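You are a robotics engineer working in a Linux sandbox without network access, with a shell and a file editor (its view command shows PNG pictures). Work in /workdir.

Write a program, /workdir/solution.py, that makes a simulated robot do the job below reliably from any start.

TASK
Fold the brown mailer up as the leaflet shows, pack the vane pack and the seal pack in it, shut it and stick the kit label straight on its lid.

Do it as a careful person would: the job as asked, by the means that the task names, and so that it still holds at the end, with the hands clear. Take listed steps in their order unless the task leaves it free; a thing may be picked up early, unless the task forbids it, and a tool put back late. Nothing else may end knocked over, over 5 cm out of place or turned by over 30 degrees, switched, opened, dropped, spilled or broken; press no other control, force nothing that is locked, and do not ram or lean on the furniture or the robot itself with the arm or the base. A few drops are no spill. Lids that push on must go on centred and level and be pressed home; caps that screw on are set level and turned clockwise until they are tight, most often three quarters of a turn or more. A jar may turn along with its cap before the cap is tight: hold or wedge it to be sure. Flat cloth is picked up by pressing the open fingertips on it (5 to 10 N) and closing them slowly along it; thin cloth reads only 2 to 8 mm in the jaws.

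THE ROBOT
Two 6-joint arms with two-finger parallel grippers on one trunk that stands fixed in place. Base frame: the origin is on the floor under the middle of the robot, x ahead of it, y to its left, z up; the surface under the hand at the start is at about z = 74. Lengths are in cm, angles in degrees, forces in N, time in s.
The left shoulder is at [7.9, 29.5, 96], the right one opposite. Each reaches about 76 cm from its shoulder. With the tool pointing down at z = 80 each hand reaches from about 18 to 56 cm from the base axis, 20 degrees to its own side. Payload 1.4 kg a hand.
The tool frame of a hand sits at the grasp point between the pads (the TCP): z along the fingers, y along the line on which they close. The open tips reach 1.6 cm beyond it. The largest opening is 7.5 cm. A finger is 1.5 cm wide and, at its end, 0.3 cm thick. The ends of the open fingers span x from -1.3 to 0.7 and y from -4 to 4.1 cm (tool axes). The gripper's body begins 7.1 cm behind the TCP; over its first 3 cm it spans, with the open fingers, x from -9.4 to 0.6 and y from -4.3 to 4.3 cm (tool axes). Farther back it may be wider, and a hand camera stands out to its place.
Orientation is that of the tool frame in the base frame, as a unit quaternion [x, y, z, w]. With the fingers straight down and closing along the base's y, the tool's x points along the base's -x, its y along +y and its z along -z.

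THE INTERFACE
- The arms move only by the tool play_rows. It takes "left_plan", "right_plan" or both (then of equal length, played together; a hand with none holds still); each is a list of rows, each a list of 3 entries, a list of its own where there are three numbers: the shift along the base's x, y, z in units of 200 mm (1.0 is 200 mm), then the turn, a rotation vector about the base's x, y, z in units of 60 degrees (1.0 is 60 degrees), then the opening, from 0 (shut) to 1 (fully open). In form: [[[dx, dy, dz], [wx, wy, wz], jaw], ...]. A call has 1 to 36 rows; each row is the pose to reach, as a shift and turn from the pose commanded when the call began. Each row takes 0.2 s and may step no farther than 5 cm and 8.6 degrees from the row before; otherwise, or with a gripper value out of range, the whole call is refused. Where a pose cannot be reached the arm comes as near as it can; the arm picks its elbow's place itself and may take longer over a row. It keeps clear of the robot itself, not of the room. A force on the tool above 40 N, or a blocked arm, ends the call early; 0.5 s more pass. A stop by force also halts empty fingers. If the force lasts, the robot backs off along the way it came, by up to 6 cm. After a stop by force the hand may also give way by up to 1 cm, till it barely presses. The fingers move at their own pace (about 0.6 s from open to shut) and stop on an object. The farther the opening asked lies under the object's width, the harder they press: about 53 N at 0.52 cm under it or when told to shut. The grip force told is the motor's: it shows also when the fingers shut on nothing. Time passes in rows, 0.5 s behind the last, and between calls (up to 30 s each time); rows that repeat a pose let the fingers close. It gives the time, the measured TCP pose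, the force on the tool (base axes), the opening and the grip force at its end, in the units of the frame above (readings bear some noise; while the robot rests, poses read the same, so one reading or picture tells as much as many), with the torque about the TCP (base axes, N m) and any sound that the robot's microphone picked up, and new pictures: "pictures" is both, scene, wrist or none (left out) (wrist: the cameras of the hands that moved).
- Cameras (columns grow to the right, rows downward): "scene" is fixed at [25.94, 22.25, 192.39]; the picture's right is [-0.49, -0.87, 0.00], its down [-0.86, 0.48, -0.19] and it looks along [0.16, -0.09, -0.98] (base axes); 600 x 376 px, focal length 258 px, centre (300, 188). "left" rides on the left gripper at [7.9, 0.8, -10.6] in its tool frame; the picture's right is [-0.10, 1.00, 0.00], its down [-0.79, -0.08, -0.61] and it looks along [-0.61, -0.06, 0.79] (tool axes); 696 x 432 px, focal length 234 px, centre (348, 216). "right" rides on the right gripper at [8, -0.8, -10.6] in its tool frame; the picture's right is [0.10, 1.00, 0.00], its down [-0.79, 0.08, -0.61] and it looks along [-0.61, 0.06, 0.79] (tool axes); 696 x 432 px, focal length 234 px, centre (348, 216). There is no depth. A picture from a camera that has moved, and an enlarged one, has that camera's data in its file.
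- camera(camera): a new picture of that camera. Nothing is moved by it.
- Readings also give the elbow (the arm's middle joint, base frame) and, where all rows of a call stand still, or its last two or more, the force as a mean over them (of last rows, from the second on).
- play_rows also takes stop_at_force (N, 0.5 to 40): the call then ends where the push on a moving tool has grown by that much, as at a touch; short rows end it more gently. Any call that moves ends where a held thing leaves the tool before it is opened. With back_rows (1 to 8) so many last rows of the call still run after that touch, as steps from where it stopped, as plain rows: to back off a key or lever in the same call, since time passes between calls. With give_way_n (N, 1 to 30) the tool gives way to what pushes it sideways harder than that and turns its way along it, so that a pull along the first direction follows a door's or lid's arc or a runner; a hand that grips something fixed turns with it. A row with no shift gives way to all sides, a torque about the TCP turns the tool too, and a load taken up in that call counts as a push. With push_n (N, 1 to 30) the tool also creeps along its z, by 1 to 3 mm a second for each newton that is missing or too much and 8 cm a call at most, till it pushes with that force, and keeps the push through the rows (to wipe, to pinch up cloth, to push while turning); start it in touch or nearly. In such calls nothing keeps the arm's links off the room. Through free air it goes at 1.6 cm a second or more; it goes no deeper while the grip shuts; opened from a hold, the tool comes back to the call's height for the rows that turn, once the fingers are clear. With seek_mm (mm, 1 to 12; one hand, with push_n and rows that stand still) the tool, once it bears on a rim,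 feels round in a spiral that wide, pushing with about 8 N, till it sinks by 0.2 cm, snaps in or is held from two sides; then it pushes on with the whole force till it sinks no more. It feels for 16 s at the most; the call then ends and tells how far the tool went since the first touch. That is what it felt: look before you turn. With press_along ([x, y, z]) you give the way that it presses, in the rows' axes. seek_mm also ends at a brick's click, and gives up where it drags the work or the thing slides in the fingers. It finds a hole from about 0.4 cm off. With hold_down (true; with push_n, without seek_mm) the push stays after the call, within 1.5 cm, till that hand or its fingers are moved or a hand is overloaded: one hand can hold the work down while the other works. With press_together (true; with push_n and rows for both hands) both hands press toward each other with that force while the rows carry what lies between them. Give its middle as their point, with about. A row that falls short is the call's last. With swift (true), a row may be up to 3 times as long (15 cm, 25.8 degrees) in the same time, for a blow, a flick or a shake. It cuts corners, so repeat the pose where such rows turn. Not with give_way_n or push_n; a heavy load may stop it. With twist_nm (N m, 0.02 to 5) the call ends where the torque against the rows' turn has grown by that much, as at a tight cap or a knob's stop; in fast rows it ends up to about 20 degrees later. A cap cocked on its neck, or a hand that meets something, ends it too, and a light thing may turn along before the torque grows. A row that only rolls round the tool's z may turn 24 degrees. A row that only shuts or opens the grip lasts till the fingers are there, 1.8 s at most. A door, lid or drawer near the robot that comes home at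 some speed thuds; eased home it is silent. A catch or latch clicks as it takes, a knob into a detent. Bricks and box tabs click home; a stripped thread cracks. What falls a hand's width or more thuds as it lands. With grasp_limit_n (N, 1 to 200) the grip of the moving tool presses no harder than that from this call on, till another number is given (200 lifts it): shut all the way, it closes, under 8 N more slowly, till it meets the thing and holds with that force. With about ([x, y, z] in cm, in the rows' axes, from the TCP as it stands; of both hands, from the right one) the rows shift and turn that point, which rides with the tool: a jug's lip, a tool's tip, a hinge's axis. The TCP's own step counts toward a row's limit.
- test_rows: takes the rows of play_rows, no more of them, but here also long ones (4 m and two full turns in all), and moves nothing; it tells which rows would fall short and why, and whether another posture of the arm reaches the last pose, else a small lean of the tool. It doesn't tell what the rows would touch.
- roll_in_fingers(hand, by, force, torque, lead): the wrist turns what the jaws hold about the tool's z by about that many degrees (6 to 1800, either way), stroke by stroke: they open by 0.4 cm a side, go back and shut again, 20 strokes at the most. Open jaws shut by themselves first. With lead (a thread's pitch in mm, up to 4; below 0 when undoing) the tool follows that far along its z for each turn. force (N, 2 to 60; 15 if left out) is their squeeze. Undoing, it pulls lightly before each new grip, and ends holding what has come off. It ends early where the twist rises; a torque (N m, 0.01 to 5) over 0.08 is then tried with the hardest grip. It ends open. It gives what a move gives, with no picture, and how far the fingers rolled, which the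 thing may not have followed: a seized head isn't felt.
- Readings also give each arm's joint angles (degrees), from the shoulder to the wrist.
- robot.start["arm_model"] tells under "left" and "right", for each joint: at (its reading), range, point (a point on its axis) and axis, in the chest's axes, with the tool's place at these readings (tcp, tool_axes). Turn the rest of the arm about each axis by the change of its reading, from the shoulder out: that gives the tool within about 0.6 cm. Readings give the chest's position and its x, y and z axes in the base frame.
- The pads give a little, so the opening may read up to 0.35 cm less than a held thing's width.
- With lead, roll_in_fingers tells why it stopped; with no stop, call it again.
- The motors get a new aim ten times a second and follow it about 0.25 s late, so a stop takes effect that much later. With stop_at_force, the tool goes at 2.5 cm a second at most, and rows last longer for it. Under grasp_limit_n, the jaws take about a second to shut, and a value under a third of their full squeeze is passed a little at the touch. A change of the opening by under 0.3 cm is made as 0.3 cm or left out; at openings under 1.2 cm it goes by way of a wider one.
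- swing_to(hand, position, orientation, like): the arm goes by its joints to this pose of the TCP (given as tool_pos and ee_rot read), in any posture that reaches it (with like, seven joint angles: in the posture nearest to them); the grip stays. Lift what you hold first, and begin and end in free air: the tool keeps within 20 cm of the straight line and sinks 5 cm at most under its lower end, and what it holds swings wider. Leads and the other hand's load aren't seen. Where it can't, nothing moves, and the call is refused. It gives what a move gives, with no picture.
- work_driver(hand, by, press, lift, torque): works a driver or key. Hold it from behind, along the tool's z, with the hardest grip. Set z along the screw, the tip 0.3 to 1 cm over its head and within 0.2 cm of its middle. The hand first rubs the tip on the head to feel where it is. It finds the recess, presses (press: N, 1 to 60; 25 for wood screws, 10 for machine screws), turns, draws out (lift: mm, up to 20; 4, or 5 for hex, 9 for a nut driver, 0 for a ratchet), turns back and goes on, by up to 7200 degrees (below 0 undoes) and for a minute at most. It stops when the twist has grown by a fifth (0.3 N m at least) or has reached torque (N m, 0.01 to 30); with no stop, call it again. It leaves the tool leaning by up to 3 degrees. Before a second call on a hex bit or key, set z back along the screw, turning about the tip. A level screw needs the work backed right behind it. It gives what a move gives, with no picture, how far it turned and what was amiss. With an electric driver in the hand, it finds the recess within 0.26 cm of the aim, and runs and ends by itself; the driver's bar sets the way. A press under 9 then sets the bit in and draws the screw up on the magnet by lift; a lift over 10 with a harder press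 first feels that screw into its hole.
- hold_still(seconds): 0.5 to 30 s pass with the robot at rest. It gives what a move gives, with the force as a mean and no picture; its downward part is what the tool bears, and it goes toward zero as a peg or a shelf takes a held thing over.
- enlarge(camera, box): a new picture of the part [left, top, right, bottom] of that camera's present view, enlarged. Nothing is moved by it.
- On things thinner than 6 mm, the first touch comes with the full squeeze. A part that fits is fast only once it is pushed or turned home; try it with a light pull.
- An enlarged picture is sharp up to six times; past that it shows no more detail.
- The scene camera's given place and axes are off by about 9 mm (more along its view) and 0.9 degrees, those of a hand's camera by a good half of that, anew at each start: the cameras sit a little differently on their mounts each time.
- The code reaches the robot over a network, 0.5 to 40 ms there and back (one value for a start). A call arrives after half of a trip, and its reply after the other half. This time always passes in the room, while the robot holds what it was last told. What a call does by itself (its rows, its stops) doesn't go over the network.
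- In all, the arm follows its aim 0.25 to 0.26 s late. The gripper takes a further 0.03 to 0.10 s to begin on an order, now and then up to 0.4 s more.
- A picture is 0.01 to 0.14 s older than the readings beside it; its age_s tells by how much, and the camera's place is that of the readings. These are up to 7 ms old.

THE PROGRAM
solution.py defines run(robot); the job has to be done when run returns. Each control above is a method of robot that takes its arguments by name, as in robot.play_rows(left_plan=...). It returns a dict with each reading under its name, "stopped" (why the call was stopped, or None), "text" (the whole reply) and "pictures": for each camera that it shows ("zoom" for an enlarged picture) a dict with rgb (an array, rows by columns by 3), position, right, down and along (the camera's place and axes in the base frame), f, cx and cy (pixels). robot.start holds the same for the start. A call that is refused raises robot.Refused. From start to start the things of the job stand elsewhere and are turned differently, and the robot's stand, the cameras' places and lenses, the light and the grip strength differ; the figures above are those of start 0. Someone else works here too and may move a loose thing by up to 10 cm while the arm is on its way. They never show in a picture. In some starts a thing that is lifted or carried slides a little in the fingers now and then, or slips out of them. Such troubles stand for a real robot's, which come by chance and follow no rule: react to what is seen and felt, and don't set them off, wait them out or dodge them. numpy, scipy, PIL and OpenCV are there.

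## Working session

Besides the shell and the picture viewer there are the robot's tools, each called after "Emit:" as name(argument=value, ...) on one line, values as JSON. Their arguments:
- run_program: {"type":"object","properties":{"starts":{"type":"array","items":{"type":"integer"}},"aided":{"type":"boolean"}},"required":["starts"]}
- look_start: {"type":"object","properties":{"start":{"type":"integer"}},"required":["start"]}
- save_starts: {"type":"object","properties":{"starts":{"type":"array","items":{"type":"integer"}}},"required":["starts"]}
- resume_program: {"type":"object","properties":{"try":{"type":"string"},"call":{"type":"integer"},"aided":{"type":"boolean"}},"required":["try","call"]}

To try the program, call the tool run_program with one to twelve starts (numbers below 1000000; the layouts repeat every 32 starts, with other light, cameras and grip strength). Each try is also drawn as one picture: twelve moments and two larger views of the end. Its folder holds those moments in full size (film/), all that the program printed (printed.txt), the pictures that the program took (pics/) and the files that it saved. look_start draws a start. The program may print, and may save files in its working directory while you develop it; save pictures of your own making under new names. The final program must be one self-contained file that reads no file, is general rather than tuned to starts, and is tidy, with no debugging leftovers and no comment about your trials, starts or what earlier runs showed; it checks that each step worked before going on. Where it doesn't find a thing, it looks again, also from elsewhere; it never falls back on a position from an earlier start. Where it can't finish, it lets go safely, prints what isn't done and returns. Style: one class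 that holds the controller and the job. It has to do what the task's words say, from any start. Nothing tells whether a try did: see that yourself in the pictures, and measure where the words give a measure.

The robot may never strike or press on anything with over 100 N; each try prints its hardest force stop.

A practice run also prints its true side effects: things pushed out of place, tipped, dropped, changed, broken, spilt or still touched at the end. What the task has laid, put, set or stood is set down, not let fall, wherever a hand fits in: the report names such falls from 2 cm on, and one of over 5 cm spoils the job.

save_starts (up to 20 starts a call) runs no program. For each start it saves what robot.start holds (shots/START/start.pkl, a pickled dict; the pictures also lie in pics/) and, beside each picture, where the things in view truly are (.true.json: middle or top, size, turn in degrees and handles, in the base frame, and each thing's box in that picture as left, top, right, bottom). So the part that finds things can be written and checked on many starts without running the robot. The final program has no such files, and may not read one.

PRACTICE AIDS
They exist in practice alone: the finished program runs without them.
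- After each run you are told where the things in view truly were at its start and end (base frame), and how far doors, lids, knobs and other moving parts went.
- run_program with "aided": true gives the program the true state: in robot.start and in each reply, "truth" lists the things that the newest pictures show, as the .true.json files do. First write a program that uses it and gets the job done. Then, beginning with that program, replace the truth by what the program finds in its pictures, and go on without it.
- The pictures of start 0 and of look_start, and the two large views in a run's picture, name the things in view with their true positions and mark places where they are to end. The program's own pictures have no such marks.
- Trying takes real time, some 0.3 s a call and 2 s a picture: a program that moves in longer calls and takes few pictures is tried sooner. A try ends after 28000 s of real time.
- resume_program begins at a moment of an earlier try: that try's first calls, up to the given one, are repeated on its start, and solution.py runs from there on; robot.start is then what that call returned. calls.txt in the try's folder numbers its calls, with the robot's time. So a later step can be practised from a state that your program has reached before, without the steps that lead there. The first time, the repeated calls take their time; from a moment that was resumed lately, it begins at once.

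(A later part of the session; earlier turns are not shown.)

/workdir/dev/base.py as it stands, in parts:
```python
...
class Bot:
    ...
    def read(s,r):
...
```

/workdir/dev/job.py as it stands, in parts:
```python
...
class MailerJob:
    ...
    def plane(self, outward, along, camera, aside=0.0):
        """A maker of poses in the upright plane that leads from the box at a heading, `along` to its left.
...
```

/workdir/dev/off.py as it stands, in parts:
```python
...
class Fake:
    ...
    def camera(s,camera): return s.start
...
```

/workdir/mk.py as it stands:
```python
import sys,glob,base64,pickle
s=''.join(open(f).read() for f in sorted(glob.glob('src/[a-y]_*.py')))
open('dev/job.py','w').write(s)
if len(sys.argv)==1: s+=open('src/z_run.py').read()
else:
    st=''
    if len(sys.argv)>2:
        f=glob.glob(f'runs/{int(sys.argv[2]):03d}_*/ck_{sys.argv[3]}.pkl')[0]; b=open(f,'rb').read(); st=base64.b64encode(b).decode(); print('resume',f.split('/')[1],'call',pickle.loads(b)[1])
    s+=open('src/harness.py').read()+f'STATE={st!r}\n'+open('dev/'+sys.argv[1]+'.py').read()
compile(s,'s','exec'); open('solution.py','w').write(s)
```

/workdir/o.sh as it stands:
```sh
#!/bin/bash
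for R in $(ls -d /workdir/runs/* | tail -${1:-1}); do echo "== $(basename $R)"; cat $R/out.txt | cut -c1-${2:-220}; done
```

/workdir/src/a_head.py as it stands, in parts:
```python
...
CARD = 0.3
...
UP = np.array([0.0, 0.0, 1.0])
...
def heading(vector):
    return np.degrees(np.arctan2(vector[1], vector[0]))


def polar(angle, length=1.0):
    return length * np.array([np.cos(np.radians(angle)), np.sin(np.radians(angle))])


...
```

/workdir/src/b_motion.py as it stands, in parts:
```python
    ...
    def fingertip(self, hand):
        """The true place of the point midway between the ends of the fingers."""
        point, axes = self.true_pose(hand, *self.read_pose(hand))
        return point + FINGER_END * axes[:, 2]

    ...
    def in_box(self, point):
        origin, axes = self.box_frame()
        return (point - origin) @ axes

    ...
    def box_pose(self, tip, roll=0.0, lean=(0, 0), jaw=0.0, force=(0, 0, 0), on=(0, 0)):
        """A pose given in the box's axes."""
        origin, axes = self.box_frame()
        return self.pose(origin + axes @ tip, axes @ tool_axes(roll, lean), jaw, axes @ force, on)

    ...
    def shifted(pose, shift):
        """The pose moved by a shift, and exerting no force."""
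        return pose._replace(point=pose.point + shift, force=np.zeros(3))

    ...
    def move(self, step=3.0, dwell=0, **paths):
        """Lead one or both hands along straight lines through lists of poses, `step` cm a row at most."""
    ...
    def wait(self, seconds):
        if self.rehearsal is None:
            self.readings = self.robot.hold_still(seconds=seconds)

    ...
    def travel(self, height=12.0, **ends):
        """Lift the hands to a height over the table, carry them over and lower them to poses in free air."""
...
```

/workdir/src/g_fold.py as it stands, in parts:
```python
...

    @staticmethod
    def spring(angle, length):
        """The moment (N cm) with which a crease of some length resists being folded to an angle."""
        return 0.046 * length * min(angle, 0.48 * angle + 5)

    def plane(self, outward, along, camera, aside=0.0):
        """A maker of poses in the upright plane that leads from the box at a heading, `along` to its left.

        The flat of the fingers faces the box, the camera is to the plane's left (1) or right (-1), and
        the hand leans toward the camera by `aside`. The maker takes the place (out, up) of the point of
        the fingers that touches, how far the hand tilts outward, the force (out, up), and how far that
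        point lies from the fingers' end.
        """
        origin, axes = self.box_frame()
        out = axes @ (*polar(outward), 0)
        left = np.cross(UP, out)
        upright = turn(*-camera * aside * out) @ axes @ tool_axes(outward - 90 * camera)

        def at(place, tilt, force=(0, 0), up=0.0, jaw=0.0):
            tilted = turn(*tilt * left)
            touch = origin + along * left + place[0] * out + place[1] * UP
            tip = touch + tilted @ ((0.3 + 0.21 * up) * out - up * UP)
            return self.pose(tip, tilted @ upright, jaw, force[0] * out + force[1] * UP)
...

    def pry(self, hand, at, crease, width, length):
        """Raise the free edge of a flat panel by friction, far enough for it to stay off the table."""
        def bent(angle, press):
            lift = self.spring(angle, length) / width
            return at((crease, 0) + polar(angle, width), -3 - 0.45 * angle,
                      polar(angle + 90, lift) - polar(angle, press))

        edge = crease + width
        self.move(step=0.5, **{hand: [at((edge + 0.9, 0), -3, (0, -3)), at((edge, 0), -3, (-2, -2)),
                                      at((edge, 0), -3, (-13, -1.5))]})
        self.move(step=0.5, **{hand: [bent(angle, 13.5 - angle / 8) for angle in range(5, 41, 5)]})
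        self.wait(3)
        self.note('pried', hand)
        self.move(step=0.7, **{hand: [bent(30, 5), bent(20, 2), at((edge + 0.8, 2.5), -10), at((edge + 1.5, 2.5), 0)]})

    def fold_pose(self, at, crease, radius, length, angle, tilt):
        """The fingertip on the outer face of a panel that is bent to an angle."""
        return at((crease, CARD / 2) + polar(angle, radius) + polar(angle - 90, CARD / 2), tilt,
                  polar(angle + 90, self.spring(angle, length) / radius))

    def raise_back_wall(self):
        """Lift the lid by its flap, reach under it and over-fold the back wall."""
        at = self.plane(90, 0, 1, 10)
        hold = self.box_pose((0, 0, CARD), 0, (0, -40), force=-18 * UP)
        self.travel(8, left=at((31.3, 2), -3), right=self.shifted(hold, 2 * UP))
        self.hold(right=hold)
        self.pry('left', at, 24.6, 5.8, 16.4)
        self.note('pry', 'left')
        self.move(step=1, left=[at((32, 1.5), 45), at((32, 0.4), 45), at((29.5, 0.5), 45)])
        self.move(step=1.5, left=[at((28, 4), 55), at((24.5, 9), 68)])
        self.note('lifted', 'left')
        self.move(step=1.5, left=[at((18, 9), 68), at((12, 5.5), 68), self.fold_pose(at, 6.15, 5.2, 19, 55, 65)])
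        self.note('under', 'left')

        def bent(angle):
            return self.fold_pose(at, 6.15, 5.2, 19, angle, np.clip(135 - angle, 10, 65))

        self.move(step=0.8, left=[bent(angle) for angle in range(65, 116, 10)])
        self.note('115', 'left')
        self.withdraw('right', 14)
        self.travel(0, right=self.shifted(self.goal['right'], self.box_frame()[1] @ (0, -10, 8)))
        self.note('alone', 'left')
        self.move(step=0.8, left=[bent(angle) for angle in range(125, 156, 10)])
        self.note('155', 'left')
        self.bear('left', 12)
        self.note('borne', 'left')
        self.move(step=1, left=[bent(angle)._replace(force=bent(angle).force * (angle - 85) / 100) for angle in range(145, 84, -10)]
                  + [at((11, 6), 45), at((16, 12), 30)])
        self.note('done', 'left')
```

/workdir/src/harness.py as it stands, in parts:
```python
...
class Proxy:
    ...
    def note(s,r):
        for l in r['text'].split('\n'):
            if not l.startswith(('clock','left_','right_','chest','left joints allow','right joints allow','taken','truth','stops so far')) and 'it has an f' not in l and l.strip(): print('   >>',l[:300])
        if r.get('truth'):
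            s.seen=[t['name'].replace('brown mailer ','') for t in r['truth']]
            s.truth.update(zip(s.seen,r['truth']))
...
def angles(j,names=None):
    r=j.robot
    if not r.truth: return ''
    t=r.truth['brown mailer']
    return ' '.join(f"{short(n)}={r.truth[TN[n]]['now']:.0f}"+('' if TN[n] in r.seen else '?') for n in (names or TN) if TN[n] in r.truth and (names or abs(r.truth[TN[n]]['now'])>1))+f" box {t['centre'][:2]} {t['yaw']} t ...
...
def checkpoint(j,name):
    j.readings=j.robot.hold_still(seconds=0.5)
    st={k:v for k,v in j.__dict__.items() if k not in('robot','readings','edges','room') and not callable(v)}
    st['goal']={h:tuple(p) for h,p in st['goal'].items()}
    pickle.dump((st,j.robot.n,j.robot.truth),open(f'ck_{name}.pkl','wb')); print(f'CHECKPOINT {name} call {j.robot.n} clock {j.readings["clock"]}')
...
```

Emit:
resume_program(try="034_start5", call=90, aided=true)

```text
start 5: the program ran to its end; ended at 239 s after 61 calls; force stops 0; side effects: none; picture: runs/035_start5/film.png
truly, at the start (base frame, cm): brown mailer middle [38.9, -1.4, 74.1], turned -93.0 degrees; vane pack middle [37.3, 35.7, 74.9], turned -81.0 degrees; brown mailer inside top [39.3, -1.4, 74.3], turned -93.0 degrees; seal pack middle [53.7, 22.4, 74.8], turned 74.0 degrees; kit label middle [55.7, -31.2, 81.5], turned -119.0 degrees; brown mailer right front ear middle [29.1, -13.2, 74.1], turned to -0.0 degrees (shut 90.0, open 0.0); brown mailer right outer wall middle [38.3, -14.4, 74.1], turned to 0.0 degrees (shut 90.0, open 0.0); brown mailer right wall top middle [38.2, -18.0, 74.1], turned to 0.0 degrees (shut 90.0, open 0.0); brown mailer front wall middle [29.6, -0.9, 74.1], turned to 0.0 degrees (shut 90.0,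 open 0.0); brown mailer right inner wall middle [38.0, -21.5, 74.1], turned to 0.0 degrees (shut 90.0, open 0.0); brown mailer right back ear middle [47.6, -14.0, 74.1], turned to 0.0 degrees (shut 90.0, open 0.0); brown mailer back wall middle [48.3, -1.8, 74.1], turned to -0.0 degrees (shut 90.0, open 0.0); brown mailer left front ear middle [30.2, 11.3, 74.1], turned to -0.0 degrees (shut 90.0, open 0.0); brown mailer left outer wall middle [39.5, 11.7, 74.1], turned to 0.0 degrees (shut 90.0, open 0.0); brown mailer right lid wing middle [57.1, -13.3, 74.1], turned to 0.0 degrees (shut 90.0, open 0.0); brown mailer lid middle [57.5, -2.2, 74.1], turned to -0.0 degrees (shut 90.0, open 0.0)
truly, at the end (base frame, cm): brown mailer middle [36.6, -0.1, 74.1], turned -1.0 degrees; vane pack middle [28.5, 54.1, 74.9], turned -180.0 degrees; brown mailer inside top [36.6, 0.3, 74.3], turned -1.0 degrees; seal pack middle [39.8, 54.2, 74.8], turned 0.0 degrees; kit label middle [55.7, -31.2, 81.5], turned -119.0 degrees; brown mailer front wall middle [36.5, -9.4, 74.2], turned to 0.2 degrees (shut 90.0, open 0.0); brown mailer right front ear middle [48.7, -9.5, 74.2], turned to 0.0 degrees (shut 90.0, open 0.0); brown mailer left front ear middle [24.2, -9.1, 74.2], turned to 0.1 degrees (shut 90.0, open 0.0); label feeder middle [58.6, -32.8, 77.7], turned -119.0 degrees; brown mailer right outer wall middle [49.7, -0.3, 74.2], turned to 0.0 degrees (shut 90.0, open 0.0); brown mailer right wall top middle [53.3, -0.4, 74.2], turned to 0.3 degrees (shut 90.0, open 0.0); brown mailer left outer wall middle [23.5, 0.2, 74.2], turned to 0.2 degrees (shut 90.0, open 0.0); brown mailer right inner wall middle [56.8, -0.4, 74.2], turned to -0.0 degrees (shut 90.0, open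 0.0); brown mailer left wall top middle [19.9, 0.2, 74.2], turned to 0.3 degrees (shut 90.0, open 0.0); brown mailer back wall middle [36.8, 9.4, 74.2], turned to 0.0 degrees (shut 90.0, open 0.0); brown mailer left inner wall middle [16.4, 0.3, 74.2], turned to -0.0 degrees (shut 90.0, open 0.0)
truly, parts that move: brown mailer right front ear turns from 90 (shut) to 0 (open) degrees: -0 at the start, -0 to 0.1 on the way, 0 at the end; brown mailer right outer wall turns from 90 (shut) to 0 (open) degrees: 0 at the start, 0 to 0.1 on the way, 0 at the end; brown mailer right wall top turns from 90 (shut) to 0 (open) degrees: 0 at the start, 0 to 0.4 on the way, 0.3 at the end; brown mailer front wall turns from 90 (shut) to 0 (open) degrees: 0 at the start, 0 to 0.3 on the way, 0.2 at the end; brown mailer right inner wall turns from 90 (shut) to 0 (open) degrees: 0 at the start, 0 to 0 on the way, -0 at the end; brown mailer right back ear turns from 90 (shut) to 0 (open) degrees: 0 at the start, 0 to 0.1 on the way, 0.1 at the end; brown mailer back wall turns from 90 (shut) to 0 (open) degrees: -0 at the start, -0 to 3.2 on the way, 0 at the end; brown mailer left front ear turns from 90 (shut) to 0 (open) degrees: -0 at the start, -0 to 0.1 on the way, 0.1 at the end
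```

```bash
cd /workdir && ./o.sh 1
```

```text
== 035_start5
place [37.  0.  0.] 5.499999999999999
CHECKPOINT C call 115 clock 171.4
186 #121 pried back=3 lid=6 flap=4 box [36.6, -0.2] -1.0 tilt 0 l [-0.01 29.9   3.84] want [ 0.   29.32  3.84] F [-0.79  9.19 -0.1 ] w 0.0
188 #123 pry flap=1 box [36.6, -0.2] -1.0 tilt 0 l [-0.06 32.32  2.62] want [ 0.  32.2  2.5] F [ 4.41 -1.05 -2.9 ] w 0.0
193 #126 lifted  box [36.6, -0.2] -1.0 tilt 0 l [-0.03 24.62  9.04] want [-0.   24.61  8.72] F [ 2.55  5.33 -3.4 ] w 0.0
196 #128 under  box [36.6, -0.2] -1.0 tilt 0 l [-0.35  8.69  5.41] want [-0.    9.38  4.05] F [1.08 2.21 2.  ] w 0.0
199 #130 115  box [36.6, -0.2] -1.0 tilt 0 l [0.16 1.15 5.76] want [-0.    4.37  4.82] F [-5.65  4.44  1.  ] w 0.0
204 #133 alone  box [36.6, -0.1] -1.0 tilt 0 l [0.19 1.12 5.81] want [-0.    4.37  4.82] F [-1.41  0.59  0.  ] w 0.0
206 #135 155  box [36.6, -0.1] -1.0 tilt 0 l [-1.4   1.12  0.62] want [0.   1.8  2.43] F [-0.5   0.09  0.8 ] w 0.0
223 #144 borne  box [36.6, -0.1] -1.0 tilt 0 l [-0.4   1.69  1.95] want [0.   1.8  2.43] F [ 0.11 -1.3  -0.9 ] w 0.0
228 #146 done  box [36.6, -0.1] -1.0 tilt 0 l [-0.1  16.33 11.99] want [-0.   16.26 11.85] F [-2.1   0.18 -3.5 ] w 0.0
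CHECKPOINT back call 147 clock 229.2
[ 30.65 -22.02  78.08]
   >> right hand out of reach, approached as far as the arm can: row 2 (row 2: the arm would meet the robot's body; short by 2.2 cm and 0.0 degrees)
[28.64, -22.06, 77.83]
[38.81, -22.15, 78.15]
real 116 cpu 11
```

```bash
cd /workdir && python - <<'E'
s=open('src/g_fold.py').read()
a=s.index("    def pry(self"); b=s.index("    def fold_pose")
s=s[:a]+'''    @staticmethod
    def chain_end(crease, widths, angles):
        """Where (out, up) a row of panels ends when each is bent by an angle against the one before."""
        return (crease, 0) + sum(polar(angle, width) for angle, width in zip(np.cumsum(angles), widths))

    def pry(self, hand, at, crease, widths, angles, length):
        """Raise the free edge of flat panels by friction, so far that it stays off the table afterwards."""
        def bent(share, press, off=0.0):
            end = self.chain_end(crease, widths, share * np.array(angles))
            chord = heading(end - (crease, 0))
            lift = self.spring(share * angles[0], length) / sum(widths)
            return at(end + (off, 0), -3 - 0.5 * share * sum(angles), polar(chord + 90, lift) - polar(chord, press))

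        edge = crease + sum(widths)
        self.move(step=0.5, **{hand: [at((edge + 0.9, 0), -3, (0, -3)), at((edge, 0), -3, (-3, -2)),
                                      at((edge, 0), -3, (-8, -1))]})
        self.move(step=0.7, **{hand: [bent(share, 8 - 3 * share) for share in np.linspace(0.1, 1, 10)]})
        self.wait(4)
        self.note('pried', hand)
        self.move(step=1, **{hand: [bent(0.7, 3), bent(0.45, 1), bent(0.35, 0, 1.5), at((edge + 1.5, 3), 0)]})

'''+s[b:]
s=s.replace("self.pry('left', at, 24.6, 5.8, 16.4)","self.pry('left', at, 6.15, (6.5, 11.95, 5.8), (17, 16, 6), 19)")
s=s.replace("""        self.note('pry', 'left')
""","""        self.note('pry', 'left')
        self.stop_here()
""")
open('src/g_fold.py','w').write(s)
E
cat > dev/x6.py <<'E'
def experiment(j):
    def stop():
        if j.rehearsal is None and j.robot.truth['back wall']['now']+j.robot.truth['lid']['now']<2: raise RuntimeError('no')
    j.stop_here=stop
    j.raise_back_wall(); checkpoint(j,'back')
E
python mk.py x6 35 C
```

```text
resume 035_start5 call 115
```

Emit:
resume_program(try="035_start5", call=115, aided=true)

```text
start 5: the program ran to its end; ended at 191 s after 8 calls; force stops 0; side effects: sk box is still touched; picture: runs/036_start5/film.png
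truly, at the start (base frame, cm): brown mailer middle [38.9, -1.4, 74.1], turned -93.0 degrees; vane pack middle [37.3, 35.7, 74.9], turned -81.0 degrees; brown mailer inside top [39.3, -1.4, 74.3], turned -93.0 degrees; seal pack middle [53.7, 22.4, 74.8], turned 74.0 degrees; kit label middle [55.7, -31.2, 81.5], turned -119.0 degrees; brown mailer right front ear middle [29.1, -13.2, 74.1], turned to -0.0 degrees (shut 90.0, open 0.0); brown mailer right outer wall middle [38.3, -14.4, 74.1], turned to 0.0 degrees (shut 90.0, open 0.0); brown mailer right wall top middle [38.2, -18.0, 74.1], turned to 0.0 degrees (shut 90.0, open 0.0); brown mailer front wall middle [29.6, -0.9, 74.1], turned to 0.0 degrees (shut 90.0, open 0.0); brown mailer right inner wall middle [38.0, -21.5, 74.1], turned to 0.0 degrees (shut 90.0, open 0.0); brown mailer right back ear middle [47.6, -14.0, 74.1], turned to 0.0 degrees (shut 90.0, open 0.0); brown mailer back wall middle [48.3, -1.8, 74.1], turned to -0.0 degrees (shut 90.0, open 0.0); brown mailer left front ear middle [30.2, 11.3, 74.1], turned to -0.0 degrees (shut 90.0, open 0.0); brown mailer left outer wall middle [39.5, 11.7, 74.1], turned to 0.0 degrees (shut 90.0, open 0.0); brown mailer right lid wing middle [57.1, -13.3, 74.1], turned to 0.0 degrees (shut 90.0, open 0.0); brown mailer lid middle [57.5, -2.2, 74.1], turned to -0.0 degrees (shut 90.0, open 0.0)
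truly, at the end (base frame, cm): brown mailer middle [36.6, -0.1, 74.1], turned -1.0 degrees; vane pack middle [28.5, 54.1, 74.9], turned -180.0 degrees; brown mailer inside top [36.6, 0.3, 74.3], turned -1.0 degrees; seal pack middle [39.8, 54.2, 74.8], turned 0.0 degrees; kit label middle [55.7, -31.2, 81.5], turned -119.0 degrees; brown mailer tuck flap middle [37.0, 27.4, 74.2], turned to 0.8 degrees (shut 90.0, open 0.0); brown mailer front wall middle [36.5, -9.5, 74.2], turned to 0.0 degrees (shut 90.0, open 0.0); brown mailer back wall middle [36.7, 9.3, 74.2], turned to 0.5 degrees (shut 90.0, open 0.0); brown mailer left outer wall middle [23.5, 0.1, 74.1], turned to 0.0 degrees (shut 90.0, open 0.0); brown mailer right outer wall middle [49.7, -0.3, 74.1], turned to 0.0 degrees (shut 90.0, open 0.0); brown mailer lid middle [36.9, 18.6, 74.2], turned to -0.7 degrees (shut 90.0, open 0.0); brown mailer left front ear middle [24.2, -9.2, 74.2], turned to 0.1 degrees (shut 90.0, open 0.0); brown mailer right front ear middle [48.7, -9.5, 74.2], turned to 0.0 degrees (shut 90.0, open 0.0); brown mailer left back ear middle [24.5, 9.4, 74.2], turned to 0.1 degrees (shut 90.0, open 0.0); brown mailer right back ear middle [49.0, 9.0, 74.2], turned to 0.1 degrees (shut 90.0, open 0.0); brown mailer left wall top middle [19.9, 0.2, 74.2], turned to 0.3 degrees (shut 90.0, open 0.0)
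truly, parts that move: brown mailer right front ear turns from 90 (shut) to 0 (open) degrees: -0 at the start, -0 to 0.1 on the way, 0 at the end; brown mailer right outer wall turns from 90 (shut) to 0 (open) degrees: 0 at the start, 0 to 0.1 on the way, 0 at the end; brown mailer right wall top turns from 90 (shut) to 0 (open) degrees: 0 at the start, 0 to 0.4 on the way, 0.4 at the end; brown mailer front wall turns from 90 (shut) to 0 (open) degrees: 0 at the start, 0 to 0 on the way, 0 at the end; brown mailer right inner wall turns from 90 (shut) to 0 (open) degrees: 0 at the start, 0 to 0 on the way, -0 at the end; brown mailer right back ear turns from 90 (shut) to 0 (open) degrees: 0 at the start, 0 to 0.1 on the way, 0.1 at the end; brown mailer back wall turns from 90 (shut) to 0 (open) degrees: -0 at the start, -0 to 0.5 on the way, 0.5 at the end; brown mailer left front ear turns from 90 (shut) to 0 (open) degrees: -0 at the start, -0 to 0.1 on the way, 0.1 at the end
```

```bash
cd /workdir && ./o.sh 1
```

```text
== 036_start5
187 #121 pried  box [36.6, -0.1] -1.0 tilt 0 l [ 0.41 25.47 11.71] want [-0.   27.17 12.17] F [-0.89 -0.71 -0.5 ] w 0.0
190 #123 pry  box [36.6, -0.1] -1.0 tilt 0 l [-0.05 32.26  3.1 ] want [ 0.  32.2  3. ] F [-1.69 -1.02  0.9 ] w 0.0
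EXC RuntimeError('no') [('experiment', 1093), ('raise_back_wall', 1016), ('stop', 1091)]
real 17 cpu 1
```

```bash
cd /workdir && cat > dev/x7.py <<'E'
def experiment(j):
    T=j.robot.truth
    hold=j.box_pose((0,0,CARD),0,(0,-40),force=-18*UP)
    j.travel(8,left=j.plane(90,0,1,10)((31.3,2),-3),right=j.shifted(hold,2*UP)); j.hold(right=hold)
    def h():
        j.robot.camera(camera='left'); a=np.radians(np.cumsum([T[n]['now'] for n in('back wall','lid','tuck flap')])); return round(np.sin(a)@[6.5,11.95,5.8],2)
    for aside,tilt,dn,F,st in ((10,-3,1,8,.7),(10,-3,4,8,.7),(10,-3,4,8,.25),(0,-3,4,8,.7),(10,-12,4,8,.7),(10,3,4,8,.7),(10,-3,4,4,.7),(10,-3,4,12,.7),(20,-3,4,8,.7),(10,-20,4,8,.7),(10,8,4,12,.7),(10,-3,1,8,.7)):
        at=j.plane(90,0,1,aside); e=30.4
        j.move(step=1.5,left=at((e+1.2,1.5),tilt))
        j.move(step=.5,left=[at((e+.9,0),tilt,(0,-3)),at((e,0),tilt,(-3,-max(dn,2))),at((e,0),tilt,(-F-dn+1,-dn))])
        t=j.in_box(j.fingertip('left')); s=f'{aside,tilt,dn,F,st} tip {t[1:]} h0 {h()}'
        for z in (1.2,3.5):
            j.move(step=st,left=at((e-z*z/40,z),tilt-z*1.5,(-F,0))); s+=f' | {j.in_box(j.fingertip("left"))[1:]} {h()}'
        print(s)
        j.move(step=1.5,left=at((e+1.5,2),tilt))
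E
python mk.py x7 35 C
```

```text
resume 035_start5 call 115
```

Emit:
resume_program(try="035_start5", call=115, aided=true)

```text
start 5: the program ran to its end; ended at 255 s after 98 calls; force stops 0; side effects: sk box is still touched; picture: runs/037_start5/film.png
truly, at the start (base frame, cm): brown mailer middle [38.9, -1.4, 74.1], turned -93.0 degrees; vane pack middle [37.3, 35.7, 74.9], turned -81.0 degrees; brown mailer inside top [39.3, -1.4, 74.3], turned -93.0 degrees; seal pack middle [53.7, 22.4, 74.8], turned 74.0 degrees; kit label middle [55.7, -31.2, 81.5], turned -119.0 degrees; brown mailer right front ear middle [29.1, -13.2, 74.1], turned to -0.0 degrees (shut 90.0, open 0.0); brown mailer right outer wall middle [38.3, -14.4, 74.1], turned to 0.0 degrees (shut 90.0, open 0.0); brown mailer right wall top middle [38.2, -18.0, 74.1], turned to 0.0 degrees (shut 90.0, open 0.0); brown mailer front wall middle [29.6, -0.9, 74.1], turned to 0.0 degrees (shut 90.0, open 0.0); brown mailer right inner wall middle [38.0, -21.5, 74.1], turned to 0.0 degrees (shut 90.0, open 0.0); brown mailer right back ear middle [47.6, -14.0, 74.1], turned to 0.0 degrees (shut 90.0, open 0.0); brown mailer back wall middle [48.3, -1.8, 74.1], turned to -0.0 degrees (shut 90.0, open 0.0); brown mailer left front ear middle [30.2, 11.3, 74.1], turned to -0.0 degrees (shut 90.0, open 0.0); brown mailer left outer wall middle [39.5, 11.7, 74.1], turned to 0.0 degrees (shut 90.0, open 0.0); brown mailer right lid wing middle [57.1, -13.3, 74.1], turned to 0.0 degrees (shut 90.0, open 0.0); brown mailer lid middle [57.5, -2.2, 74.1], turned to -0.0 degrees (shut 90.0, open 0.0)
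truly, at the end (base frame, cm): brown mailer middle [36.6, -0.2, 74.1], turned -1.0 degrees; vane pack middle [28.5, 54.1, 74.9], turned -180.0 degrees; brown mailer inside top [36.6, 0.2, 74.3], turned -1.0 degrees; seal pack middle [39.8, 54.2, 74.8], turned 0.0 degrees; kit label middle [55.7, -31.2, 81.5], turned -119.0 degrees; brown mailer tuck flap middle [37.0, 27.3, 74.2], turned to 1.1 degrees (shut 90.0, open 0.0); brown mailer front wall middle [36.5, -9.6, 74.2], turned to 0.2 degrees (shut 90.0, open 0.0); brown mailer back wall middle [36.7, 9.2, 74.2], turned to 0.1 degrees (shut 90.0, open 0.0); brown mailer left outer wall middle [23.5, 0.0, 74.2], turned to 0.0 degrees (shut 90.0, open 0.0); brown mailer right outer wall middle [49.7, -0.4, 74.2], turned to 0.1 degrees (shut 90.0, open 0.0); brown mailer lid middle [36.9, 18.4, 74.2], turned to -0.1 degrees (shut 90.0, open 0.0); brown mailer left front ear middle [24.2, -9.3, 74.2], turned to 0.1 degrees (shut 90.0, open 0.0); brown mailer right front ear middle [48.7, -9.7, 74.2], turned to 0.1 degrees (shut 90.0, open 0.0); brown mailer left back ear middle [24.5, 9.2, 74.2], turned to 0.1 degrees (shut 90.0, open 0.0); brown mailer right back ear middle [49.0, 8.9, 74.2], turned to 0.1 degrees (shut 90.0, open 0.0); brown mailer left wall top middle [19.9, 0.0, 74.2], turned to 0.3 degrees (shut 90.0, open 0.0)
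truly, parts that move: brown mailer right front ear turns from 90 (shut) to 0 (open) degrees: -0 at the start, -0 to 0.1 on the way, 0.1 at the end; brown mailer right outer wall turns from 90 (shut) to 0 (open) degrees: 0 at the start, 0 to 0.1 on the way, 0.1 at the end; brown mailer right wall top turns from 90 (shut) to 0 (open) degrees: 0 at the start, 0 to 0.4 on the way, 0.4 at the end; brown mailer front wall turns from 90 (shut) to 0 (open) degrees: 0 at the start, 0 to 0.2 on the way, 0.2 at the end; brown mailer right inner wall turns from 90 (shut) to 0 (open) degrees: 0 at the start, 0 to 0 on the way, -0 at the end; brown mailer right back ear turns from 90 (shut) to 0 (open) degrees: 0 at the start, 0 to 0.1 on the way, 0.1 at the end; brown mailer back wall turns from 90 (shut) to 0 (open) degrees: -0 at the start, -0 to 4.4 on the way, 0.1 at the end; brown mailer left front ear turns from 90 (shut) to 0 (open) degrees: -0 at the start, -0 to 0.1 on the way, 0.1 at the end
```

```bash
cd /workdir && ./o.sh 1
```

```text
== 037_start5
(10, -3, 1, 8, 0.7) tip [30.33  0.11] h0 0.01 | [30.34  1.2 ] 1.07 | [30.06  3.58] 3.49
(10, -3, 4, 8, 0.7) tip [30.25  0.04] h0 0.1 | [30.34  1.29] 1.27 | [30.08  3.6 ] 3.56
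(10, -3, 4, 8, 0.25) tip [30.18  0.  ] h0 0.11 | [30.3   1.21] 1.2 | [30.07  3.52] 3.5
(0, -3, 4, 8, 0.7) tip [30.18 -0.08] h0 0.09 | [30.3   1.15] 1.21 | [30.01  3.71] 3.76
(10, -12, 4, 8, 0.7) tip [30.25  0.07] h0 0.08 | [30.38  1.32] 1.24 | [30.13  3.57] 3.5
(10, 3, 4, 8, 0.7) tip [30.11  0.02] h0 0.09 | [30.23  1.15] 1.16 | [29.97  3.54] 3.54
(10, -3, 4, 4, 0.7) tip [30.52  0.  ] h0 0.1 | [29.8   1.25] 0.24 | [28.98  3.49] 0.24
(10, -3, 4, 12, 0.7) tip [30.06  0.04] h0 0.24 | [30.14  1.31] 1.4 | [29.85  3.76] 3.88
(20, -3, 4, 8, 0.7) tip [30.54  0.11] h0 0.2 | [30.3   1.09] 1.0 | [30.07  3.42] 3.39
(10, -20, 4, 8, 0.7) tip [30.31  0.14] h0 0.12 | [30.42  1.5 ] 1.38 | [30.16  3.69] 3.57
(10, 8, 4, 12, 0.7) tip [29.93  0.04] h0 0.1 | [30.03  1.15] 1.1 | [29.73  3.64] 3.63
(10, -3, 1, 8, 0.7) tip [30.22  0.11] h0 0.24 | [30.25  1.28] 1.36 | [29.98  3.63] 3.76
real 117 cpu 2
```

```bash
cd /workdir && python - <<'E'
s=open('src/g_fold.py').read()
s=s.replace("""at((edge, 0), -3, (-3, -2)),
                                      at((edge, 0), -3, (-8, -1))]})""","""at((edge, 0), -3, (-4, -4)),
                                      at((edge, 0), -3, (-13, -4))]})""")
s=s.replace("bent(share, 8 - 3 * share)","bent(share, 10 - 5 * share)")
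s=s.replace("""        self.wait(4)
        self.note('pried', hand)""","""        self.wait(4)
        self.note('pried', hand, cam=hand)""")
open('src/g_fold.py','w').write(s)
E
python mk.py x6 35 C
```

```text
resume 035_start5 call 115
```

Emit:
resume_program(try="035_start5", call=115, aided=true)

```text
start 5: the program ran to its end; ended at 191 s after 8 calls; force stops 0; side effects: sk box is still touched; picture: runs/038_start5/film.png
truly, at the start (base frame, cm): brown mailer middle [38.9, -1.4, 74.1], turned -93.0 degrees; vane pack middle [37.3, 35.7, 74.9], turned -81.0 degrees; brown mailer inside top [39.3, -1.4, 74.3], turned -93.0 degrees; seal pack middle [53.7, 22.4, 74.8], turned 74.0 degrees; kit label middle [55.7, -31.2, 81.5], turned -119.0 degrees; brown mailer right front ear middle [29.1, -13.2, 74.1], turned to -0.0 degrees (shut 90.0, open 0.0); brown mailer right outer wall middle [38.3, -14.4, 74.1], turned to 0.0 degrees (shut 90.0, open 0.0); brown mailer right wall top middle [38.2, -18.0, 74.1], turned to 0.0 degrees (shut 90.0, open 0.0); brown mailer front wall middle [29.6, -0.9, 74.1], turned to 0.0 degrees (shut 90.0, open 0.0); brown mailer right inner wall middle [38.0, -21.5, 74.1], turned to 0.0 degrees (shut 90.0, open 0.0); brown mailer right back ear middle [47.6, -14.0, 74.1], turned to 0.0 degrees (shut 90.0, open 0.0); brown mailer back wall middle [48.3, -1.8, 74.1], turned to -0.0 degrees (shut 90.0, open 0.0); brown mailer left front ear middle [30.2, 11.3, 74.1], turned to -0.0 degrees (shut 90.0, open 0.0); brown mailer left outer wall middle [39.5, 11.7, 74.1], turned to 0.0 degrees (shut 90.0, open 0.0); brown mailer right lid wing middle [57.1, -13.3, 74.1], turned to 0.0 degrees (shut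 90.0, open 0.0); brown mailer lid middle [57.5, -2.2, 74.1], turned to -0.0 degrees (shut 90.0, open 0.0)
truly, at the end (base frame, cm): brown mailer middle [36.6, -0.1, 74.1], turned -1.0 degrees; vane pack middle [28.5, 54.1, 74.9], turned -180.0 degrees; brown mailer inside top [36.6, 0.3, 74.3], turned -1.0 degrees; seal pack middle [39.8, 54.2, 74.8], turned 0.0 degrees; kit label middle [55.7, -31.2, 81.5], turned -119.0 degrees; brown mailer tuck flap middle [37.0, 27.4, 74.3], turned to 0.4 degrees (shut 90.0, open 0.0); brown mailer front wall middle [36.5, -9.4, 74.2], turned to 0.0 degrees (shut 90.0, open 0.0); brown mailer back wall middle [36.7, 9.3, 74.1], turned to 0.0 degrees (shut 90.0, open 0.0); brown mailer left outer wall middle [23.5, 0.1, 74.1], turned to 0.0 degrees (shut 90.0, open 0.0); brown mailer right outer wall middle [49.7, -0.3, 74.1], turned to 0.0 degrees (shut 90.0, open 0.0); brown mailer lid middle [36.9, 18.6, 74.2], turned to 0.5 degrees (shut 90.0, open 0.0); brown mailer left front ear middle [24.2, -9.2, 74.2], turned to 0.1 degrees (shut 90.0, open 0.0); brown mailer right front ear middle [48.7, -9.5, 74.2], turned to 0.0 degrees (shut 90.0, open 0.0); brown mailer left back ear middle [24.5, 9.4, 74.2], turned to 0.1 degrees (shut 90.0, open 0.0); brown mailer right back ear middle [49.0, 9.0, 74.2], turned to 0.1 degrees (shut 90.0, open 0.0); brown mailer left wall top middle [19.9, 0.2, 74.2], turned to 0.3 degrees (shut 90.0, open 0.0)
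truly, parts that move: brown mailer right front ear turns from 90 (shut) to 0 (open) degrees: -0 at the start, -0 to -0 on the way, 0 at the end; brown mailer right outer wall turns from 90 (shut) to 0 (open) degrees: 0 at the start, 0 to 0 on the way, 0 at the end; brown mailer right wall top turns from 90 (shut) to 0 (open) degrees: 0 at the start, 0 to 0.4 on the way, 0.4 at the end; brown mailer front wall turns from 90 (shut) to 0 (open) degrees: 0 at the start, 0 to 0 on the way, 0 at the end; brown mailer right inner wall turns from 90 (shut) to 0 (open) degrees: 0 at the start, 0 to 0 on the way, -0 at the end; brown mailer right back ear turns from 90 (shut) to 0 (open) degrees: 0 at the start, 0 to 0.1 on the way, 0.1 at the end; brown mailer back wall turns from 90 (shut) to 0 (open) degrees: -0 at the start, -0 to -0 on the way, 0 at the end; brown mailer left front ear turns from 90 (shut) to 0 (open) degrees: -0 at the start, -0 to 0.1 on the way, 0.1 at the end
```

```bash
cd /workdir && ./o.sh 1
```

```text
== 038_start5
187 #121 pried  box [36.6, -0.1] -1.0 tilt 0 l [ 0.13 25.68 11.73] want [-0.   27.17 12.17] F [ 0.11 -1.    0.7 ] w 0.0
190 #123 pry  box [36.6, -0.1] -1.0 tilt 0 l [-0.15 32.27  3.15] want [ 0.  32.2  3. ] F [ 0.41 -1.4   1.3 ] w 0.0
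EXC RuntimeError('no') [('experiment', 1093), ('raise_back_wall', 1016), ('stop', 1091)]
real 17 cpu 1
```

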